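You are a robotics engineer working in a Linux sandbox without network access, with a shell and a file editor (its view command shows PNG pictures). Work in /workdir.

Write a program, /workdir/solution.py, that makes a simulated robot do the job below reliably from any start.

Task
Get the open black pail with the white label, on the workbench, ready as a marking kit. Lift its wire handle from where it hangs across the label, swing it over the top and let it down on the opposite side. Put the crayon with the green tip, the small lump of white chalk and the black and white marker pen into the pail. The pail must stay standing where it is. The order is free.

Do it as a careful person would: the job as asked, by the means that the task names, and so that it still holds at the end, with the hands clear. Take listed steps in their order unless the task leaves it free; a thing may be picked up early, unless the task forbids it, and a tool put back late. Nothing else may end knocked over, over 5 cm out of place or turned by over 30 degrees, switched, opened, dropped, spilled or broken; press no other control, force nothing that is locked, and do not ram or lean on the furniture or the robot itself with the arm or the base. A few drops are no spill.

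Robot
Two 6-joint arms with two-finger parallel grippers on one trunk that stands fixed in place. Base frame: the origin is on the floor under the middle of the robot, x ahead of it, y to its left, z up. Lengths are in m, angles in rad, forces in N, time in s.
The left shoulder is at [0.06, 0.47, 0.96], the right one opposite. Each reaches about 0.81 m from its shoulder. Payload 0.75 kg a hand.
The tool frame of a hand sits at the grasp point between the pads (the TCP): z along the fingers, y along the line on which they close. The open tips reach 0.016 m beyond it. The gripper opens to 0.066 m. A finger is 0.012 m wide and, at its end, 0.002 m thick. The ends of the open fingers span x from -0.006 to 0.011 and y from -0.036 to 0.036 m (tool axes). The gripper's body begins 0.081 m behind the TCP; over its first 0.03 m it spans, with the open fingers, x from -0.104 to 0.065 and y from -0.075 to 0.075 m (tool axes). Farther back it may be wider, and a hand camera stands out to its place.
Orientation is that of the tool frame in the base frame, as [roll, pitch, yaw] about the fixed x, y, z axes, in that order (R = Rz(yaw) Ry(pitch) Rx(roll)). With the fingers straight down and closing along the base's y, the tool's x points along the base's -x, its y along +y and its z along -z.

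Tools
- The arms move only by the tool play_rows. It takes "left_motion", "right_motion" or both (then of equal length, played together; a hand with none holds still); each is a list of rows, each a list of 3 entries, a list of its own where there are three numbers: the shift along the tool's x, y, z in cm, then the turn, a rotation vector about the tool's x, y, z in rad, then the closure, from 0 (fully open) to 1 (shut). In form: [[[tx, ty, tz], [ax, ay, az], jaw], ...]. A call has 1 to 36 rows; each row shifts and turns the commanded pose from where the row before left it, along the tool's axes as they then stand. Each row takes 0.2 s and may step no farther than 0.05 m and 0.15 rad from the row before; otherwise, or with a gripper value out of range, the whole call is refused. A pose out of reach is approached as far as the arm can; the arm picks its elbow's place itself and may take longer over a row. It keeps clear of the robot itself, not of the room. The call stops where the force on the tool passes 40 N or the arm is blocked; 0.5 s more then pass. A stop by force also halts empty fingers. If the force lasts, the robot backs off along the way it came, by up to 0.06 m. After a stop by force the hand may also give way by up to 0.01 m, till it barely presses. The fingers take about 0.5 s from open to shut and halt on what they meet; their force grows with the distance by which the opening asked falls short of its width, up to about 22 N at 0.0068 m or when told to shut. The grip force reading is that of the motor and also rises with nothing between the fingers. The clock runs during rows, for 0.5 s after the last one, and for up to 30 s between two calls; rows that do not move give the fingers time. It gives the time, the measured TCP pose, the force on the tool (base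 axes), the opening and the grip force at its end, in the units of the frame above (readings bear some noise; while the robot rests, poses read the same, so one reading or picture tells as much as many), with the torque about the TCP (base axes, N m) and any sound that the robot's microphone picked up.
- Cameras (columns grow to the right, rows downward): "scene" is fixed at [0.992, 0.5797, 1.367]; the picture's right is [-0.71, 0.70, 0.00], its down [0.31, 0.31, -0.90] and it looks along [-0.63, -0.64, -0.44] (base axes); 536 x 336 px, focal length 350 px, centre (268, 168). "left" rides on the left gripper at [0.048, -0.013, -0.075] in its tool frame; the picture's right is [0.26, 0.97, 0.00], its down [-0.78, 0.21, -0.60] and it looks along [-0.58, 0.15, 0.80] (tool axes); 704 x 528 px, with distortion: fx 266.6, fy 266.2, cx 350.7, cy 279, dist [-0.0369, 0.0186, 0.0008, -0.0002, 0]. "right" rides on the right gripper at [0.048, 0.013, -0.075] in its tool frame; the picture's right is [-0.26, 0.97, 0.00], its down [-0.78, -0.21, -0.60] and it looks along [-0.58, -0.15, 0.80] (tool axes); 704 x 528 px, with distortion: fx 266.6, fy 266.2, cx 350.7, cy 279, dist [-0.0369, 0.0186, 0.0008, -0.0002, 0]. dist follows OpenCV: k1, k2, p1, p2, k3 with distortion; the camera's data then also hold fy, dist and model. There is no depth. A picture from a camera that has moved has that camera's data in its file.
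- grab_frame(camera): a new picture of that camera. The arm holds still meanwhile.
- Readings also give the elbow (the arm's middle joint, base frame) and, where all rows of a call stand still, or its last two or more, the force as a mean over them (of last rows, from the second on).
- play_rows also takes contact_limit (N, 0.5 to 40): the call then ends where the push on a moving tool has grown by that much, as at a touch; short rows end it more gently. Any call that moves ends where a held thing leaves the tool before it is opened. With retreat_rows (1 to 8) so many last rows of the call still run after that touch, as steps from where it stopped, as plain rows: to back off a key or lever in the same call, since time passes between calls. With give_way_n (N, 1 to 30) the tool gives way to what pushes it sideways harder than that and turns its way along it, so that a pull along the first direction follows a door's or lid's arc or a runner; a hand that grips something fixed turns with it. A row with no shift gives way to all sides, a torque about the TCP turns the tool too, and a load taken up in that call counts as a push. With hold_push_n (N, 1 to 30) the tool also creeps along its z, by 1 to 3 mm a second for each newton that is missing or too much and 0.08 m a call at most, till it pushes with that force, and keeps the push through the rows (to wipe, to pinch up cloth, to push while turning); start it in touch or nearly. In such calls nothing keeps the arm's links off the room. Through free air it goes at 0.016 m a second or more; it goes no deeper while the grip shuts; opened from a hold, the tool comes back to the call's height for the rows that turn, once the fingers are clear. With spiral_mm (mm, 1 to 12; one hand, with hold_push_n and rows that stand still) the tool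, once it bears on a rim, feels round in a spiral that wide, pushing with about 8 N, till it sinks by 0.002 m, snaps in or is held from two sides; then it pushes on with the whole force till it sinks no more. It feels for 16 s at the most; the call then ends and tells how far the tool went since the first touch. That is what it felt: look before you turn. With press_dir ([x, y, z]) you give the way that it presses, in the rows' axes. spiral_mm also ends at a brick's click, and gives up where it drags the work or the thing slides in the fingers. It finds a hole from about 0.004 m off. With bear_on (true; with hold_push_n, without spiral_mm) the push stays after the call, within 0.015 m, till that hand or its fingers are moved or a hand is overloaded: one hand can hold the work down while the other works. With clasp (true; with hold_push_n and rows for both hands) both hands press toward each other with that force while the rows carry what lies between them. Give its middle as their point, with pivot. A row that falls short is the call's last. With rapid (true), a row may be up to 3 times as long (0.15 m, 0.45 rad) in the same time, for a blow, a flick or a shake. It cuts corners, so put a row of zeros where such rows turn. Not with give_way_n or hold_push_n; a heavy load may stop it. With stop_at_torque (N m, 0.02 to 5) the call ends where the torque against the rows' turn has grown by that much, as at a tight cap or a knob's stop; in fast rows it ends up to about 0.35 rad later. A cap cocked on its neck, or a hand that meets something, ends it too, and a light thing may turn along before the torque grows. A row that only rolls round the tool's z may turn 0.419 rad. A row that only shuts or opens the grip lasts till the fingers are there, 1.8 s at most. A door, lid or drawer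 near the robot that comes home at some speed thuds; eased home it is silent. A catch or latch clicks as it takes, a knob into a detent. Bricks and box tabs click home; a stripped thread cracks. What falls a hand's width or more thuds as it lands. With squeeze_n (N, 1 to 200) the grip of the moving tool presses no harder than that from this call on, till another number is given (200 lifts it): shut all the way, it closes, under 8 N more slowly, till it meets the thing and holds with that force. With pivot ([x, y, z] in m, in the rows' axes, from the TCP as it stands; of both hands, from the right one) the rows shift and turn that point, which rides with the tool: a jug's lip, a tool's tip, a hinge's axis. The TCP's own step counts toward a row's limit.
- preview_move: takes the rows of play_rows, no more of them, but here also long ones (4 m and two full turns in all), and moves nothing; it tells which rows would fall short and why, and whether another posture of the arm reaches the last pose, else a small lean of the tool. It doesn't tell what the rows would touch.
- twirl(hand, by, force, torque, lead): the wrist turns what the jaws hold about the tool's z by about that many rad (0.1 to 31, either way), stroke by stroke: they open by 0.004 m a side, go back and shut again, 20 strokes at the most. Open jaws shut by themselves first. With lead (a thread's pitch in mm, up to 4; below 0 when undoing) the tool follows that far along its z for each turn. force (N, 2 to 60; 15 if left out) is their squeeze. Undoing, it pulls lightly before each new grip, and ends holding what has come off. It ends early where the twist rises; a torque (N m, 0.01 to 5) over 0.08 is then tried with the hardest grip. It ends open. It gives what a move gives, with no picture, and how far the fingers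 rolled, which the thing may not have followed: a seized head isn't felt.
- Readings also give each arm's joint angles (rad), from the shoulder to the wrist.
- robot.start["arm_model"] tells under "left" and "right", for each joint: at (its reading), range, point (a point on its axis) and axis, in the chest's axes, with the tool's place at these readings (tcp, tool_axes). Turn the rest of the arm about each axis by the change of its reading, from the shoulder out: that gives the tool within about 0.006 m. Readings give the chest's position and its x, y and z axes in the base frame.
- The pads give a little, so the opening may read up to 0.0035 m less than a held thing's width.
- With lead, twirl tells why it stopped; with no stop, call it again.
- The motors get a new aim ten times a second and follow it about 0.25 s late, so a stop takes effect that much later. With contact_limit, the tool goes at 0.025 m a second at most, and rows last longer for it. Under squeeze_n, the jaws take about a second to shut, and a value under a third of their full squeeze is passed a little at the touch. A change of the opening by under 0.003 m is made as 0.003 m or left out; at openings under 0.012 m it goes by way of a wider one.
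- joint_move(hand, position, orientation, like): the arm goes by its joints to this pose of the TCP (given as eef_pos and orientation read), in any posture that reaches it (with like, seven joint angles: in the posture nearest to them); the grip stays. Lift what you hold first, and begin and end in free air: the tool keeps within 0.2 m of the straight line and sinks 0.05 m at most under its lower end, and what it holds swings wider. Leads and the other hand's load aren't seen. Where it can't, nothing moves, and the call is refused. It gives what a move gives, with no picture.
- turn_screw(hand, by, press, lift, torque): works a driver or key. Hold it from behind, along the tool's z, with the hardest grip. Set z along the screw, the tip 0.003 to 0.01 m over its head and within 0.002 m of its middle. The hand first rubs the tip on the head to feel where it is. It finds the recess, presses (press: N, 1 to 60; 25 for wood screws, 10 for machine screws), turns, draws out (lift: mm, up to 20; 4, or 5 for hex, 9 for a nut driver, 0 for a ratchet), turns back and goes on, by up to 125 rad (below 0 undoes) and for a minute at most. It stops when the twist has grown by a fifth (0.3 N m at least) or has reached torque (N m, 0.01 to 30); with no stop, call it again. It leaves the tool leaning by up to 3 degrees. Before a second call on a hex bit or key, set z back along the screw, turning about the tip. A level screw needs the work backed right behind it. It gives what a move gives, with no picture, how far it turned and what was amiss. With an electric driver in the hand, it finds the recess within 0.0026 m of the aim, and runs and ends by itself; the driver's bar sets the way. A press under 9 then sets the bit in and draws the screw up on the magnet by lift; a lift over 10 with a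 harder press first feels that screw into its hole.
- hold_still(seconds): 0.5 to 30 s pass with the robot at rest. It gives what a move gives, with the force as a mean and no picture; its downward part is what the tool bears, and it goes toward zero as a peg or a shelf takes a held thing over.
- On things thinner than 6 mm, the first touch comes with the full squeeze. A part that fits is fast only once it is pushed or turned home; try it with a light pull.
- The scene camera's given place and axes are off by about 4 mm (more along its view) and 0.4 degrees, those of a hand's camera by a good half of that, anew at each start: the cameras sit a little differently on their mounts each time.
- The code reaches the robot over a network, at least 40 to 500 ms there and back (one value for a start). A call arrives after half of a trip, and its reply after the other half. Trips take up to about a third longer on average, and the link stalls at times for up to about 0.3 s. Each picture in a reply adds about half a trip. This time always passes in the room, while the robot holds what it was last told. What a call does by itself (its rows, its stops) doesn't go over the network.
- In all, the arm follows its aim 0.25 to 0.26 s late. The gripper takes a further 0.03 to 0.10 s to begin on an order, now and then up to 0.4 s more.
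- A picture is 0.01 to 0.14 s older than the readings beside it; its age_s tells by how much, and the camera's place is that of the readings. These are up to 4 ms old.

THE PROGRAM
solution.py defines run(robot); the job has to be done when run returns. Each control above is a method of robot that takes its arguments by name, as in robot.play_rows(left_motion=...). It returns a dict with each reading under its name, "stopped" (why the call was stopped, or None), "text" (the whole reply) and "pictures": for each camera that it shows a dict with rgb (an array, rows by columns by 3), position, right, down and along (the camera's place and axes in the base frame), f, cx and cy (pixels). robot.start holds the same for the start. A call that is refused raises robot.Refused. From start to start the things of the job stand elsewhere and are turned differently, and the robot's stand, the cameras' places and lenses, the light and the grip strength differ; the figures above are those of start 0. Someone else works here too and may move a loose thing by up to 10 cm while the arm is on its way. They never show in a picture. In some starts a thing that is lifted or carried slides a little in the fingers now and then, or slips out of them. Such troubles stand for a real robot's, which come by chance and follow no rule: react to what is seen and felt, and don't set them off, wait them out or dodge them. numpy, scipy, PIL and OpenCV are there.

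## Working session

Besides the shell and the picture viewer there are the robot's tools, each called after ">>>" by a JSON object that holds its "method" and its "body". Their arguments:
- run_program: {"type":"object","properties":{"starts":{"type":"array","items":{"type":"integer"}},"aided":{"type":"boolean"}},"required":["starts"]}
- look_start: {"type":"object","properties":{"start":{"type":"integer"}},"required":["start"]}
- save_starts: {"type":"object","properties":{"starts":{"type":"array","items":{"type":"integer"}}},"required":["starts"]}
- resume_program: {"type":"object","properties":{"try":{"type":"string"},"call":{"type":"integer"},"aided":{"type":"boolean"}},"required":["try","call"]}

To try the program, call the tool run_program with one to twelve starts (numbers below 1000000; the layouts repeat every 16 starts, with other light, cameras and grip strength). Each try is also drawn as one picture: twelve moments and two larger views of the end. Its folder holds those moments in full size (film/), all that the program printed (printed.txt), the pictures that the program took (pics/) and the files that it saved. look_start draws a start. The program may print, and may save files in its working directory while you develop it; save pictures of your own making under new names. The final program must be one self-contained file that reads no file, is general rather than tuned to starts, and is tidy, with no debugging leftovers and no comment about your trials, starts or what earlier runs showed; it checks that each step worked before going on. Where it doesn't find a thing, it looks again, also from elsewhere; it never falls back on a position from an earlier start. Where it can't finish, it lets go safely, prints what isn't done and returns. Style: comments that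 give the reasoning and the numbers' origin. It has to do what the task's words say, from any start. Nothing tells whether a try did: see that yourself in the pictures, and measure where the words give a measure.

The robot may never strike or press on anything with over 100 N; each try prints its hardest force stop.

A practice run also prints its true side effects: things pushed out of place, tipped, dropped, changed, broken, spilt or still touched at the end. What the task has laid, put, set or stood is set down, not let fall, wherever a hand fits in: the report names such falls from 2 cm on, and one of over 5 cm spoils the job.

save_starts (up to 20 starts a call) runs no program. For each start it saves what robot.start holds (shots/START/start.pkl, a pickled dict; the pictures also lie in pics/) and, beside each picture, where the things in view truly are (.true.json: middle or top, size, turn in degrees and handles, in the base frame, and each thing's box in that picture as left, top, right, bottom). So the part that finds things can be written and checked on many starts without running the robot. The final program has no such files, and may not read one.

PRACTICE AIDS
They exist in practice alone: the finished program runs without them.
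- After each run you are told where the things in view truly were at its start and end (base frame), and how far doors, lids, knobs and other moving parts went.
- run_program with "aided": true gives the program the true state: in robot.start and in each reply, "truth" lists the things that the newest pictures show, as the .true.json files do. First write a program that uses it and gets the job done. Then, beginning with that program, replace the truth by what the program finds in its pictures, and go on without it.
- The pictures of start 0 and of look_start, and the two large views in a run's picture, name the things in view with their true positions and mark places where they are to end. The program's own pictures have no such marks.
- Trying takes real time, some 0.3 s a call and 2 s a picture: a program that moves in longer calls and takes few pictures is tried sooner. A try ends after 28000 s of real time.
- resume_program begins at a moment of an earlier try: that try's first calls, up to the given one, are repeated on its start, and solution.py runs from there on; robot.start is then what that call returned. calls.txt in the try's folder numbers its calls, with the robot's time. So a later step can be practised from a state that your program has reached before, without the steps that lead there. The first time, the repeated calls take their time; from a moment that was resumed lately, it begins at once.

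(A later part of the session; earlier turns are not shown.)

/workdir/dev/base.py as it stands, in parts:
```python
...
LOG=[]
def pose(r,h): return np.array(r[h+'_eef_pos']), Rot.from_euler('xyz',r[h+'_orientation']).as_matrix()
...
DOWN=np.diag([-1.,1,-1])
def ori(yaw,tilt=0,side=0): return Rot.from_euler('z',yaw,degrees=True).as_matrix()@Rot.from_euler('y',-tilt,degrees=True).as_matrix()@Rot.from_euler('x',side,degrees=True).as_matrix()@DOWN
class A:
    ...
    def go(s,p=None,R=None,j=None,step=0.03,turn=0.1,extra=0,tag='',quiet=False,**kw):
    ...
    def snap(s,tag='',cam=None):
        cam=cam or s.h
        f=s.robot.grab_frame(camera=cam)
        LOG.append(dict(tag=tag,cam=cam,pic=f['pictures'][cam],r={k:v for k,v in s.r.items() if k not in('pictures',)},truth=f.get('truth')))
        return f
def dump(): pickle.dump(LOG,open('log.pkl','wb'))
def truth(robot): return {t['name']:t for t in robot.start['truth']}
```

```bash
cd /workdir; cat $(ls -d runs/*|tail -1)/printed.txt | head -44 | sed 's/ w 0.066//'
```

```text
 t 2.4 cmd [0.48 0.25 1.1 ] err [-5.4  0.5  2.6] deg [-0.2  0.6  0.1] F [-19.6, 9.8, -10.8] q [0.48, 0.295, 0.0, 1.042, 0.016, 1.639, -0.04] 
 t 4.2 cmd [0.5  0.25 0.95] err [-1.3 -4.3  8.5] deg [-0.8 -0.2  0. ] F [2.5, -1.6, 7.2] q [0.464, 0.367, 0.0, 1.419, 0.023, 1.171, -0.066] 
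z-2 t 5.0 cmd [0.5   0.25  0.948] err [-1.  -4.4  8.7] deg [-0.9 -0.3  0. ] F [2.4, -2.2, 6.6] q [0.464, 0.368, 0.0, 1.422, 0.023, 1.166, -0.068] 
z-2 t 5.7 cmd [0.5   0.25  0.946] err [-0.2 -3.4  7.8] deg [-0.9 -0.3  0. ] F [2.8, -3.2, 6.6] q [0.461, 0.372, 0.0, 1.428, 0.024, 1.157, -0.07] 
z-2 t 6.5 cmd [0.5   0.25  0.944] err [ 0.5 -2.5  7.4] deg [-0.9 -0.3  0. ] F [3.5, -1.9, 5.4] q [0.459, 0.374, 0.0, 1.433, 0.024, 1.152, -0.073] 
z-2 t 7.3 cmd [0.5   0.25  0.942] err [ 0.5 -2.2  7.3] deg [-0.9 -0.3  0. ] F [3.5, -1.5, 6.5] q [0.459, 0.375, 0.0, 1.438, 0.024, 1.145, -0.073] 
z2 t 8.1 cmd [0.5   0.25  0.944] err [ 0.4 -2.   5. ] deg [-0.9 -0.3  0. ] F [-1.1, -0.8, 3.8] q [0.457, 0.375, 0.0, 1.438, 0.024, 1.145, -0.073] 
z2 t 8.9 cmd [0.5   0.25  0.946] err [-0.4 -1.5  2.7] deg [-0.7 -0.   0. ] F [-6.0, 1.7, 0.6] q [0.457, 0.375, 0.0, 1.438, 0.024, 1.148, -0.073] 
z2 t 9.7 cmd [0.5   0.25  0.948] err [-1.4 -1.2  0.6] deg [-0.6  0.3 -0. ] F [-8.7, 4.5, -1.5] q [0.457, 0.375, 0.0, 1.438, 0.024, 1.154, -0.073] 
z2 t 10.4 cmd [0.5  0.25 0.95] err [-2.  -0.4 -1.4] deg [-0.5  0.5  0. ] F [-14.1, 5.0, -5.4] q [0.457, 0.375, 0.0, 1.438, 0.024, 1.159, -0.075] 
z2 t 11.2 cmd [0.5   0.25  0.952] err [-2.2 -0.1 -3. ] deg [-0.4  0.7 -0.1] F [-15.0, 6.4, -6.0] q [0.457, 0.375, 0.0, 1.435, 0.024, 1.164, -0.075] 
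z-5 t 12.0 cmd [0.5   0.25  0.947] err [-0.4 -0.9  2.4] deg [-0.7  0.2 -0. ] F [4.3, -2.2, 5.2] q [0.456, 0.375, 0.0, 1.435, 0.024, 1.155, -0.075] 
z-5 t 12.8 cmd [0.5   0.25  0.942] err [ 0.4 -1.2  5.5] deg [-0.8 -0.2  0. ] F [3.2, -2.1, 6.3] q [0.456, 0.375, 0.0, 1.442, 0.024, 1.141, -0.075] 
z-5 t 13.6 cmd [0.5   0.25  0.937] err [ 0.1 -1.1  6.3] deg [-0.9 -0.3  0.1] F [3.4, -2.1, 6.5] q [0.456, 0.377, 0.0, 1.454, 0.024, 1.126, -0.075] 
z5 t 14.4 cmd [0.5   0.25  0.942] err [-2.  -0.1  0.8] deg [-0.6  0.2 -0. ] F [-14.5, 7.8, -3.5] q [0.456, 0.377, 0.0, 1.456, 0.024, 1.136, -0.075] 
z5 t 15.2 cmd [0.5   0.25  0.947] err [-2.6  0.3 -3.1] deg [-0.5  0.6 -0.1] F [-14.8, 7.1, -4.1] q [0.456, 0.377, 0.0, 1.45, 0.026, 1.147, -0.075] 
z5 t 16.0 cmd [0.5   0.25  0.952] err [-2.4  0.1 -5.3] deg [-0.4  0.8 -0. ] F [-13.3, 7.0, -5.6] q [0.456, 0.377, 0.0, 1.44, 0.026, 1.161, -0.075] 
slow down t 18.6 cmd [0.5   0.25  0.922] err [ 1.1 -1.3  6.7] deg [-0.9 -0.3  0.1] F [2.5, -1.5, 6.9] q [0.456, 0.394, 0.0, 1.477, 0.026, 1.086, -0.075] 
slow up t 21.1 cmd [0.5   0.25  0.952] err [ -1.8   0.4 -11.2] deg [-0.   1.5 -0. ] F [-8.4, 3.4, -7.5] q [0.456, 0.394, 0.0, 1.433, 0.026, 1.166, -0.077] 
fast down t 22.1 cmd [0.5   0.25  0.922] err [ 0.8 -0.8  6.4] deg [-0.8 -0.2  0.1] F [2.7, -2.7, 6.7] q [0.456, 0.394, 0.0, 1.478, 0.026, 1.086, -0.077] 
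wait t 24.5 cmd [0.5   0.25  0.922] err [ 0.6 -0.7  5.3] deg [-0.8 -0.1  0.1] F [1.2, -0.8, 5.3] q [0.456, 0.396, 0.0, 1.48, 0.026, 1.086, -0.077] 
fast up t 25.3 cmd [0.5   0.25  0.952] err [ -1.9   0.2 -11.2] deg [ 0.   1.6 -0. ] F [-7.0, 3.5, -7.4] q [0.456, 0.394, 0.0, 1.431, 0.026, 1.168, -0.077] 
wait t 27.7 cmd [0.5   0.25  0.952] err [-1.2 -0.3 -9.4] deg [-0.   1.5 -0. ] F [-4.7, 1.6, -5.8] q [0.456, 0.394, 0.0, 1.426, 0.026, 1.171, -0.077] 
x3 t 28.5 cmd [0.503 0.25  0.952] err [-3.6  0.1 -8.7] deg [-0.1  1.5 -0. ] F [-9.8, 3.6, -6.2] q [0.454, 0.394, 0.0, 1.424, 0.026, 1.171, -0.079] 
x3 t 29.3 cmd [0.506 0.25  0.952] err [-3.  -0.3 -3.6] deg [-0.4  0.8 -0. ] F [-14.4, 6.8, -6.1] q [0.452, 0.393, 0.0, 1.408, 0.026, 1.176, -0.08] 
x3 t 30.1 cmd [0.509 0.25  0.952] err [-3.6 -0.3  0.5] deg [-0.6  0.4 -0. ] F [-17.8, 7.9, -5.1] q [0.449, 0.393, 0.0, 1.396, 0.026, 1.182, -0.082] 
x-3 t 30.9 cmd [0.506 0.25  0.952] err [-0.5 -0.4  0.6] deg [-0.6  0.4 -0. ] F [3.7, -1.9, 3.4] q [0.449, 0.394, 0.0, 1.395, 0.026, 1.183, -0.082] 
x-3 t 31.6 cmd [0.503 0.25  0.952] err [ 1.   0.5 -3. ] deg [-0.4  0.7 -0. ] F [11.7, -4.1, 4.0] q [0.45, 0.394, 0.0, 1.407, 0.026, 1.176, -0.082] 
x-3 t 32.4 cmd [0.5   0.25  0.952] err [ 0.9  0.8 -7.5] deg [-0.2  1.2 -0.1] F [15.1, -6.9, 3.6] q [0.452, 0.394, 0.0, 1.421, 0.026, 1.171, -0.08] 
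x-3 t 33.2 cmd [0.497 0.25  0.952] err [  1.6   0.1 -10.4] deg [-0.   1.5 -0. ] F [18.6, -8.6, 2.1] q [0.454, 0.394, 0.0, 1.429, 0.026, 1.168, -0.077] 
y3 t 34.0 cmd [0.497 0.253 0.952] err [ -0.3  -1.9 -13.1] deg [ 0.1  1.8 -0. ] F [19.7, -10.1, 0.7] q [0.454, 0.393, 0.0, 1.44, 0.026, 1.164, -0.077] 
y3 t 34.8 cmd [0.497 0.256 0.952] err [ -0.5  -2.1 -14.2] deg [ 0.2  1.9 -0. ] F [20.4, -10.7, 1.0] q [0.449, 0.391, 0.0, 1.447, 0.026, 1.162, -0.084] 
y3 t 35.6 cmd [0.497 0.259 0.952] err [  0.1  -1.4 -14. ] deg [ 0.2  1.9 -0. ] F [19.9, -11.4, 0.0] q [0.442, 0.387, 0.0, 1.452, 0.028, 1.161, -0.093] 
y-3 t 36.4 cmd [0.497 0.256 0.952] err [ -0.4   0.8 -13.9] deg [ 0.2  1.9 -0. ] F [4.5, -1.6, -5.4] q [0.443, 0.386, 0.0, 1.452, 0.028, 1.161, -0.091] 
y-3 t 37.2 cmd [0.497 0.253 0.952] err [ -1.2   1.5 -13.7] deg [ 0.1  1.9 -0. ] F [0.0, 1.1, -6.5] q [0.449, 0.386, 0.0, 1.452, 0.028, 1.161, -0.084] 
y-3 t 38.0 cmd [0.497 0.25  0.952] err [ -2.2   2.  -12.8] deg [0.  1.8 0. ] F [-5.6, 3.6, -7.2] q [0.454, 0.386, 0.0, 1.45, 0.028, 1.161, -0.077] 
y-3 t 38.7 cmd [0.497 0.247 0.952] err [ -2.5   2.3 -11.6] deg [-0.1  1.7  0.1] F [-6.3, 3.9, -7.5] q [0.461, 0.386, 0.0, 1.447, 0.026, 1.161, -0.072] 
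contact down t 40.0 cmd [0.497 0.247 0.922] err [-0.2  1.  16.8] deg [-0.5  0.8  0. ] F [-4.2, 1.9, -2.2] q [0.461, 0.386, 0.0, 1.454, 0.026, 1.138, -0.072] stopped in row 4 (left hand): the force on the tool changed by as much as was asked; the commanded pose now lies on the row's line, as far along as the tool got
contact up t 41.1 cmd [0.497 0.247 0.952] err [  0.1   0.9 -10.9] deg [-0.4  0.9  0. ] F [3.9, -1.4, 1.9] q [0.461, 0.386, 0.0, 1.447, 0.026, 1.148, -0.072] stopped in row 3 (left hand): the force on the tool changed by as much as was asked; the commanded pose now lies on the row's line, as far along as the tool got
clock: 41.1
left_eef_pos: [0.4971, 0.2479, 0.9411]
left_orientation: [-3.127, 0.164, 2.621]
left_ft_force: [3.9, -1.4, 1.9]
left_moment: [0.12, 0.34, -0.01]
```

```bash
cd /workdir; cat > dev/kin.py <<'EOF'
import numpy as np
from scipy.spatial.transform import Rotation as Rot
IDX=[0,1,3,4,5,6]
def rod(a,t):
    K=np.array([[0,-a[2],a[1]],[a[2],0,-a[0]],[-a[1],a[0],0]])
    return np.eye(3)+np.sin(t)*K+(1-np.cos(t))*K@K
class Kin:
    def __init__(s,start,h):
        m=start['arm_model'][h]; c=np.array(start['chest position'])
        s.at=np.array(m['at'])[IDX]; s.lim=np.array(m['range'])[IDX]
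        s.pt=np.array(m['point'])[IDX]+c; s.ax=np.array(m['axis'])[IDX]; s.ax/=np.linalg.norm(s.ax,axis=1)[:,None]
        s.p0=np.array(m['tcp'])+c; s.R0=Rot.from_matrix(np.array(m['tool_axes']).T).as_matrix()
    def fk(s,q,jac=False):
        R=np.eye(3);t=np.zeros(3);P=[];Ax=[]
        for i in range(6):
            P.append(R@s.pt[i]+t);Ax.append(R@s.ax[i])
            Q=rod(s.ax[i],q[i]-s.at[i]); t=t+R@(s.pt[i]-Q@s.pt[i]); R=R@Q
        p=R@s.p0+t;R=R@s.R0
        if not jac: return p,R
        P=np.array(P);Ax=np.array(Ax)
        return p,R,np.vstack([np.cross(Ax,p-P).T,Ax.T])
    def ik(s,p,R,q,n=30):
        q=np.array(q,float)
        for i in range(n):
            a,A,J=s.fk(q,True); e=np.r_[p-a,Rot.from_matrix(R@A.T).as_rotvec()]
            if np.abs(e).max()<1e-5: break
            d=np.linalg.solve(J.T@J+1e-5*np.eye(6),J.T@e); q+=d/max(1,np.abs(d).max()/0.4)
        return q,np.abs(e).max()
EOF
python3 -c "
import pickle,sys; sys.path.insert(0,'dev')
from kin import *; from base import pose
st=pickle.load(open('shots/0/start.pkl','rb'))
L=pickle.load(open('runs/003_start0/log.pkl','rb'))
k=Kin(st,'left')
for t,r in L:
    if 'left_eef_pos' in r:
        q=np.array(r['left_joint angles'])[IDX]; p,R=k.fk(q); a,A=pose(r,'left')
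        print(q,np.round((p-a)*1000,1),np.round(np.degrees(Rot.from_matrix(R@A.T).as_rotvec()),2))
print(k.fk(np.zeros(6)))
for h in ['left','right']:
    k=Kin(st,h); p,R,J=k.fk(np.zeros(6),True); print(h,p,R.round(3),J.round(4),sep='\n')
"
cat dev/base.py dev/kin.py > solution.py; cat >> solution.py <<'EOF'
def run(robot):
    T=truth(robot); c=np.array(T['primer pail']['centre'])
    LOG.append(dict(tag='start',start=robot.start))
    for h,sg in (('left',1),('right',-1)):
        a=A(robot,h); home=a.p.copy()
        sh=np.array([0.06,0.47*sg]); d=c[:2]-sh; az=np.degrees(np.arctan2(d[1],d[0])); u=d/np.linalg.norm(d)
        a.go([0.3,0.25*sg,1.17],j=1)
        views=[(0.15,1.15,az,35,0),(0.12,1.08,az,35,0),(0.10,1.10,az+40*sg,25,0),(0.10,1.10,az-40*sg,25,0)]
        for back,z,yw,t,sd in views:
            R=Rot.from_euler('z',az,degrees=True).as_matrix()@Rot.from_euler('y',-t,degrees=True).as_matrix()@Rot.from_euler('z',yw-az,degrees=True).as_matrix()@DOWN
            a.go(np.r_[c[:2]-u*back,z],R); a.snap('pail')
        for p,yw,t in [([0.42,0.33*sg,1.05],0,30),([0.45,0.33*sg,0.95],0,20),([0.47,0.33*sg,0.87],0,0),([0.47,0.33*sg,0.87],70,0),([0.47,0.33*sg,0.87],-70,0),([0.55,0.33*sg,0.87],0,15)]:
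            a.go(p,ori(yw,t)); a.snap('bench')
        a.go([0.35,0.33*sg,1.1],ori(0,0))
    a.snap('scene','scene')
    dump()
EOF
```

```text
[1.044 0.291 0.815 0.005 2.047 1.042] [-0.4 -0.2 -0.2] [ 0.06 -0.01  0.01]
[1.044 0.291 0.815 0.005 2.047 1.042] [-0.4 -0.3 -0.2] [ 0.06 -0.01 -0.11]
[1.044 0.291 0.813 0.005 2.047 1.042] [-0.4 -0.5  0.3] [-0.04 -0.07 -0.11]
[0.648 0.094 1.171 0.005 1.897 0.649] [-0.2 -0.5 -0.3] [-0.   -0.04 -0.07]
[ 0.602  0.468  0.761  0.009  1.913 -0.089] [-0.3 -0.3  0.2] [-0.12  0.02  0.02]
[ 0.668  0.478  0.838  0.016  1.511 -0.03 ] [0.5 0.6 0.5] [-0.07 -0.07  0.11]
[ 0.67   0.476  0.84   0.017  1.508 -0.03 ] [-0.5 -0.1  0.7] [-0.07  0.01 -0.02]
[ 0.67   0.473  0.723  0.017  1.593 -0.028] [ 0.1 -0.1  0.3] [-0.04 -0.02  0.01]
[ 0.67   0.476  0.843  0.016  1.504 -0.021] [ 0.1 -0.   0.4] [-0.03  0.05  0.01]
[ 0.464  0.112  1.658  0.012  1.389 -0.236] [ 0.3 -0.1  0.1] [-0.02 -0.03 -0.02]
[0.456 0.103 1.669 0.01  1.388 1.321] [-0.4  0.   0.1] [-0.06  0.04 -0.1 ]
[0.456 0.101 1.67  0.014 1.388 2.883] [-0.4 -0.1  0.1] [ 0.    0.01 -0.07]
(array([0.1196, 0.47  , 1.7599]), array([[ 1.    ,  0.0009, -0.0008],
       [-0.0009,  1.    ,  0.0001],
       [ 0.0008, -0.0001,  1.    ]]))
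left
[0.1196 0.47   1.7599]
[[ 1.     0.001 -0.001]
 [-0.001  1.     0.   ]
 [ 0.001 -0.     1.   ]]
[[-0.      0.7999  0.4999 -0.0001  0.1998 -0.    ]
 [-0.0596 -0.     -0.      0.     -0.      0.0001]
 [-0.     -0.0596 -0.      0.      0.     -0.    ]
 [ 0.      0.0001  0.0001 -0.      0.0001 -0.    ]
 [ 0.      1.      1.      0.      1.     -0.0001]
 [-1.      0.     -0.     -1.     -0.     -1.    ]]
right
[ 0.1195 -0.47    1.7598]
[[ 1.    -0.001 -0.001]
 [ 0.001  1.     0.   ]
 [ 0.001 -0.     1.   ]]
[[ 0.      0.7998  0.4997  0.0001  0.1997  0.0001]
 [ 0.0595  0.      0.     -0.0001  0.     -0.0001]
 [-0.     -0.0595  0.0001 -0.      0.0001  0.    ]
 [ 0.     -0.     -0.     -0.     -0.0001 -0.    ]
 [ 0.      1.      1.     -0.      1.      0.    ]
 [ 1.      0.      0.      1.     -0.      1.    ]]
```

>>> {"method": "run_program", "body": {"starts": [2,11], "aided": true}}

```text
start 2: the program ran to its end; ended at 77 s after 45 calls; force stops 0; side effects: none; picture: runs/005_start2/film.png
truly, at the start (base frame, m): wire handle of the pail middle [0.412, 0.022, 0.919], turned to -0.0 degrees (shut 0.0, open 170.0); marking crayon middle [0.532, -0.122, 0.808], turned 1.0 degrees; primer pail middle [0.47, 0.045, 0.889], turned 48.0 degrees; lump of chalk middle [0.504, -0.181, 0.807], turned -137.0 degrees; marker pen middle [0.54, 0.29, 0.809], turned 8.0 degrees
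truly, at the end (base frame, m): wire handle of the pail middle [0.412, 0.022, 0.919], turned to -0.0 degrees (shut 0.0, open 170.0); marking crayon middle [0.532, -0.122, 0.808], turned 1.0 degrees; primer pail middle [0.47, 0.045, 0.889], turned 48.0 degrees; lump of chalk middle [0.504, -0.181, 0.807], turned -137.0 degrees; marker pen middle [0.54, 0.29, 0.809], turned 8.0 degrees; M8 nut middle [0.676, 0.317, 0.857], turned 8.0 degrees; vice jaw middle [0.385, -0.7, 0.87], slid to -0.0 (shut 0.0, open 0.08); M8 nut middle [0.689, 0.349, 0.826], turned 8.0 degrees; vice screw bar middle [0.31, -0.7, 0.846], turned to -0.0 degrees (shut 0.0, open 200.0)
truly, parts that move: wire handle of the pail turns from 0 (shut) to 170 (open) degrees: -0 at the start, -0 to -0 on the way, -0 at the end; left bench drawer slides from 0 (shut) to 330 (open) mm: 0 at the start, 0 to 0 on the way, 0 at the end; vice jaw slides from 0 (shut) to 80 (open) mm: -0 at the start, -0 to -0 on the way, -0 at the end; vice screw bar turns from 0 (shut) to 200 (open) degrees: -0 at the start, -0 to -0 on the way, -0 at the end
.4] F [-15.1, 4.1, -0.8] w 0.0 q [0.332, 0.382, 0.0, 1.695, 0.01, 1.058, 0.319] 
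 t 24.4 cmd [0.47 0.33 0.87] err [-0.5 -2.2  1.3] deg [-0.6  0.  -0.6] F [2.0, -1.2, 2.8] w 0.0 q [0.328, 0.391, 0.0, 1.679, 0.014, 1.068, 1.532] 
 t 30.6 cmd [0.47 0.33 0.87] err [-0.4 -1.8  0.4] deg [-0.9  0.   0. ] F [-8.0, 2.7, 0.8] w 0.0 q [0.326, 0.393, 0.0, 1.681, 0.016, 1.066, -0.902] 
 t 34.3 cmd [0.55 0.33 0.87] err [-3.7 -0.1  1.3] deg [-0.7  0.8 -0.3] F [-16.8, 5.5, 2.2] w 0.0 q [0.305, 0.475, 0.0, 1.56, -0.082, 0.867, 0.347] 
 t 37.6 cmd [0.35 0.33 1.1 ] err [ 4.2  2.1 -7.8] deg [ 0.2  1.3 -0.2] F [1.5, 0.1, -7.2] w 0.0 q [0.435, -0.096, 0.0, 1.573, 0.007, 1.686, 0.429] 
 t 39.6 cmd [ 0.3  -0.25  1.17] err [ 3.2  3.5 -2.7] deg [-0.   0.6  0. ] F [11.6, 11.5, 13.6] w 0.0 q [0.74, -0.019, 0.0, 1.23, 0.005, 1.953, 0.742] 
 t 42.8 cmd [ 0.3766 -0.0724  1.15  ] err [-1.8 -4.9  6.3] deg [ 0.3 -0.1 -0.3] F [0.2, -0.7, 4.0] w 0.0 q [0.895, 0.122, 0.0, 1.216, 0.0, 1.187, 0.002] 
 t 44.6 cmd [ 0.3953 -0.0489  1.08  ] err [-1.4 -3.4  9.4] deg [ 0.6 -0.4 -0.2] F [2.5, 1.7, 6.7] w 0.0 q [0.895, 0.202, 0.0, 1.337, 0.0, 0.981, 0.002] 
 t 47.4 cmd [ 0.4077 -0.0332  1.1   ] err [-2.9 -2.   3.5] deg [ 0.1 -0.4  0.3] F [-15.9, -18.5, -13.3] w 0.0 q [0.901, 0.429, 0.0, 0.885, -0.002, 1.386, 0.695] 
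 t 51.4 cmd [ 0.4077 -0.0332  1.1   ] err [-0.9 -1.2  3.6] deg [ 0.2 -0.  -0.3] F [0.9, 2.9, 3.5] w 0.0 q [0.899, 0.445, 0.0, 0.859, 0.0, 1.4, -0.693] 
 t 55.7 cmd [ 0.42 -0.33  1.05] err [-0.1  2.9 -5.7] deg [0.1 1.  0.4] F [12.1, 8.0, 5.3] w 0.0 q [0.494, -0.187, 0.0, 1.915, -0.276, 0.977, 0.592] 
 t 57.7 cmd [ 0.45 -0.33  0.95] err [-2.7  0.3  2.6] deg [ 0.7  0.  -0.1] F [-6.3, -1.7, 2.0] w 0.0 q [0.408, 0.04, 0.0, 1.932, -0.169, 0.852, 0.504] 
 t 59.7 cmd [ 0.47 -0.33  0.87] err [-2.5  1.4 -0.8] deg [ 0.7 -0.1 -0.2] F [-16.3, -5.3, -0.3] w 0.0 q [0.328, 0.387, 0.0, 1.693, 0.012, 1.058, 0.326] 
 t 63.5 cmd [ 0.47 -0.33  0.87] err [-3.1  1.   0. ] deg [ 0.6  0.5 -0.3] F [-4.5, -0.6, 0.6] w 0.0 q [0.326, 0.391, 0.0, 1.686, 0.014, 1.072, -0.897] 
 t 69.7 cmd [ 0.47 -0.33  0.87] err [-2.3  0.8 -0.4] deg [0.6 0.4 0.5] F [-1.0, 0.2, 1.3] w 0.0 q [0.326, 0.391, 0.0, 1.684, 0.016, 1.068, 1.532] 
 t 73.5 cmd [ 0.55 -0.33  0.87] err [-4.7  1.4  1.2] deg [ 0.7  0.4 -0.3] F [-12.9, -4.1, 1.3] w 0.0 q [0.311, 0.471, 0.0, 1.569, -0.089, 0.859, 0.365] 
 t 76.8 cmd [ 0.35 -0.33  1.1 ] err [ 4.  -2.5 -8.7] deg [-0.1  1.3 -0.4] F [0.0, -1.2, -8.9] w 0.0 q [0.433, -0.098, 0.0, 1.58, 0.009, 1.681, 0.438]

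start 11: the program ran to its end; ended at 68 s after 45 calls; force stops 0; side effects: none; picture: runs/005_start11/film.png
truly, at the start (base frame, m): wire handle of the pail middle [0.41, 0.027, 0.919], turned to -0.0 degrees (shut 0.0, open 170.0); marking crayon middle [0.449, -0.184, 0.808], turned 132.0 degrees; primer pail middle [0.466, -0.002, 0.889], turned 0.0 degrees; lump of chalk middle [0.469, -0.278, 0.807], turned -55.0 degrees; marker pen middle [0.526, 0.357, 0.809], turned 161.0 degrees
truly, at the end (base frame, m): wire handle of the pail middle [0.41, 0.027, 0.919], turned to -0.0 degrees (shut 0.0, open 170.0); marking crayon middle [0.449, -0.184, 0.808], turned 132.0 degrees; primer pail middle [0.466, -0.002, 0.889], turned 0.0 degrees; lump of chalk middle [0.469, -0.278, 0.807], turned -55.0 degrees; marker pen middle [0.526, 0.357, 0.809], turned 161.0 degrees; vice jaw middle [0.385, -0.7, 0.87], slid to -0.0 (shut 0.0, open 0.08); vice screw bar middle [0.31, -0.7, 0.846], turned to -0.0 degrees (shut 0.0, open 200.0)
truly, parts that move: wire handle of the pail turns from 0 (shut) to 170 (open) degrees: -0 at the start, -0 to -0 on the way, -0 at the end; left bench drawer slides from 0 (shut) to 330 (open) mm: 0 at the start, 0 to 0 on the way, 0 at the end; vice jaw slides from 0 (shut) to 80 (open) mm: -0 at the start, -0 to -0 on the way, -0 at the end; vice screw bar turns from 0 (shut) to 200 (open) degrees: -0 at the start, -0 to -0 on the way, -0 at the end
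2.3, 4.0, 0.1] w 0.0 q [0.328, 0.379, 0.0, 1.696, 0.014, 1.063, 0.319] 
 t 21.9 cmd [0.47 0.33 0.87] err [-2.2  0.   1.7] deg [-0.5  0.2 -0.1] F [-10.2, 4.3, 1.1] w 0.0 q [0.326, 0.386, 0.0, 1.686, 0.014, 1.072, 1.538] 
 t 27.6 cmd [0.47 0.33 0.87] err [-1.4 -0.4  1.6] deg [-0.6  0.   0.3] F [1.3, -0.6, 2.7] w 0.0 q [0.326, 0.387, 0.0, 1.684, 0.01, 1.068, -0.895] 
 t 31.1 cmd [0.55 0.33 0.87] err [-4.8  1.   0.5] deg [-0.5  0.7  0.1] F [-13.6, 5.6, 1.8] w 0.0 q [0.305, 0.473, 0.0, 1.567, -0.084, 0.862, 0.354] 
 t 34.0 cmd [0.35 0.33 1.1 ] err [ 1.6  1.5 -8.2] deg [ 0.1  1.2 -0. ] F [1.3, 1.0, -7.0] w 0.0 q [0.438, -0.105, 0.0, 1.587, 0.009, 1.681, 0.438] 
 t 35.4 cmd [ 0.3  -0.25  1.17] err [ 4.   4.  -5.1] deg [-0.4  0.8  0. ] F [10.9, 10.4, 11.7] w 0.0 q [0.742, -0.016, 0.0, 1.232, 0.002, 1.95, 0.742] 
 t 38.2 cmd [ 0.3677 -0.1153  1.15  ] err [-1.8 -2.3  7.2] deg [ 0.3 -0.4 -0.1] F [0.3, 0.6, 5.8] w 0.0 q [0.857, -0.009, 0.0, 1.381, -0.002, 1.152, 0.0] 
 t 39.5 cmd [ 0.3874 -0.0926  1.08  ] err [-1.  -0.5  8.6] deg [ 0.3 -0.4  0.1] F [0.1, -1.0, 6.5] w 0.0 q [0.857, 0.079, 0.0, 1.504, 0.0, 0.941, -0.003] 
 t 41.8 cmd [ 0.4005 -0.0775  1.1   ] err [-1.7 -1.   2.1] deg [-0.1 -0.3  0.3] F [-11.8, -13.7, -10.2] w 0.0 q [0.859, 0.267, 0.0, 1.138, -0.002, 1.297, 0.691] 
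 t 45.3 cmd [ 0.4005 -0.0775  1.1   ] err [-0.8 -2.1  2.6] deg [ 0.3  0.3 -0.6] F [-5.7, -6.1, -2.0] w 0.0 q [0.853, 0.271, 0.0, 1.133, 0.003, 1.302, -0.691] 
 t 49.4 cmd [ 0.42 -0.33  1.05] err [ 2.6  1.1 -6.7] deg [0.  1.2 0.3] F [12.4, 7.9, 3.6] w 0.0 q [0.485, -0.18, 0.0, 1.908, -0.271, 0.977, 0.583] 
 t 50.9 cmd [ 0.45 -0.33  0.95] err [-3.   0.   1.7] deg [ 0.4  0.2 -0.1] F [-10.1, -3.0, -0.1] w 0.0 q [0.41, 0.042, 0.0, 1.93, -0.171, 0.857, 0.503] 
 t 52.4 cmd [ 0.47 -0.33  0.87] err [-1.7  3.3  1.7] deg [ 0.5 -0.4  0.2] F [-13.1, -3.6, -1.1] w 0.0 q [0.335, 0.384, 0.0, 1.688, 0.009, 1.061, 0.326] 
 t 55.7 cmd [ 0.47 -0.33  0.87] err [-0.1  1.4  0.5] deg [ 0.7  0.1 -0.3] F [0.5, -1.0, 2.6] w 0.0 q [0.326, 0.393, 0.0, 1.679, 0.014, 1.068, -0.897] 
 t 61.4 cmd [ 0.47 -0.33  0.87] err [-0.2  1.   0.4] deg [0.6 0.2 0. ] F [-2.7, -1.5, 1.4] w 0.0 q [0.326, 0.394, 0.0, 1.677, 0.012, 1.07, 1.541] 
 t 64.7 cmd [ 0.55 -0.33  0.87] err [-3.9  2.1 -0.2] deg [ 0.5  0.7 -0.2] F [-14.3, -3.8, 1.1] w 0.0 q [0.312, 0.48, 0.0, 1.559, -0.091, 0.866, 0.365] 
 t 67.6 cmd [ 0.35 -0.33  1.1 ] err [ 3.5 -0.6 -9.6] deg [-0.3  1.3 -0.3] F [1.9, 0.5, -7.2] w 0.0 q [0.44, -0.096, 0.0, 1.581, 0.005, 1.679, 0.447]
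```

```bash
cd /workdir
cat > dev/vis.py <<'EOF'
import numpy as np,cv2,pickle
from scipy.spatial.transform import Rotation as Rot
def cam(pic):
    R=Rot.from_matrix(np.array([pic['right'],pic['down'],pic['along']]).T).as_matrix()
    K=np.array([[pic['f'],0,pic['cx']],[0,pic.get('fy',pic['f']),pic['cy']],[0,0,1.]])
    return np.array(pic['position'],float),R,K,np.array(pic.get('dist',np.zeros(5)),float)
def proj(c,X):
    p,R,K,D=c; Y=(np.atleast_2d(X)-p)@R; x=Y[:,:2]/np.maximum(Y[:,2:],1e-3); r2=(x**2).sum(1,keepdims=True)
    xd=x*(1+D[0]*r2+D[1]*r2**2)+np.c_[2*D[2]*x[:,0]*x[:,1]+D[3]*(r2[:,0]+2*x[:,0]**2),D[2]*(r2[:,0]+2*x[:,1]**2)+2*D[3]*x[:,0]*x[:,1]]
    return xd*[K[0,0],K[1,1]]+K[:2,2]
def rays(c,uv):
    p,R,K,D=c; x=cv2.undistortPoints(np.asarray(uv,float).reshape(-1,1,2),K,D).reshape(-1,2)
    return np.c_[x,np.ones(len(x))]@R.T
def onplane(c,uv,z):
    d=rays(c,uv); return c[0]+d*((z-c[0][2])/d[:,2:])
def circ(c,r,z,n=90):
    t=np.linspace(0,2*np.pi,n); return np.c_[c[0]+r*np.cos(t),c[1]+r*np.sin(t),np.full(n,z)]
def poly(im,uv,col,s=1):
    cv2.polylines(im,[np.clip(np.round(((uv+.5)*s-.5)*16),-1e6,1e6).astype(np.int32)],False,col,1,cv2.LINE_AA,4)
def box(t,z=None):
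    c=np.array(t['centre']);a=np.radians(t['yaw']);u=np.array([np.cos(a),np.sin(a),0]);v=np.array([-u[1],u[0],0])
    return np.array([c+i*u*t['size'][0]/2+j*v*t['size'][1]/2 for i,j in[(1,1),(1,-1),(-1,-1),(-1,1),(1,1)]])
def mont(ims,n):
    ims=list(ims)
    while len(ims)%n: ims.append(np.zeros_like(ims[0]))
    return np.vstack([np.hstack(ims[i:i+n]) for i in range(0,len(ims),n)])
def save(f,im): cv2.imwrite(f,im[:,:,::-1] if im.ndim==3 else im)
EOF
python3 -c "
import sys; sys.path.insert(0,'dev')
from vis import *
L=pickle.load(open('runs/005_start2/log.pkl','rb')); T={t['name']:t for t in L[0]['start']['truth']}
ims=[]
for i in [1,2,3,7,11,12,13,16,17]:
    e=L[i]; c=cam(e['pic']); im=e['pic']['rgb'].copy()
    poly(im,proj(c,circ(T['primer pail']['centre'],.083,.978)),(255,0,0))
    for n in ['marker pen','marking crayon','lump of chalk']: poly(im,proj(c,box(T[n])),(0,255,255))
    ims.append(im[:380])
save('m.png',mont(ims,3))
"
```

```text
(no output)
```

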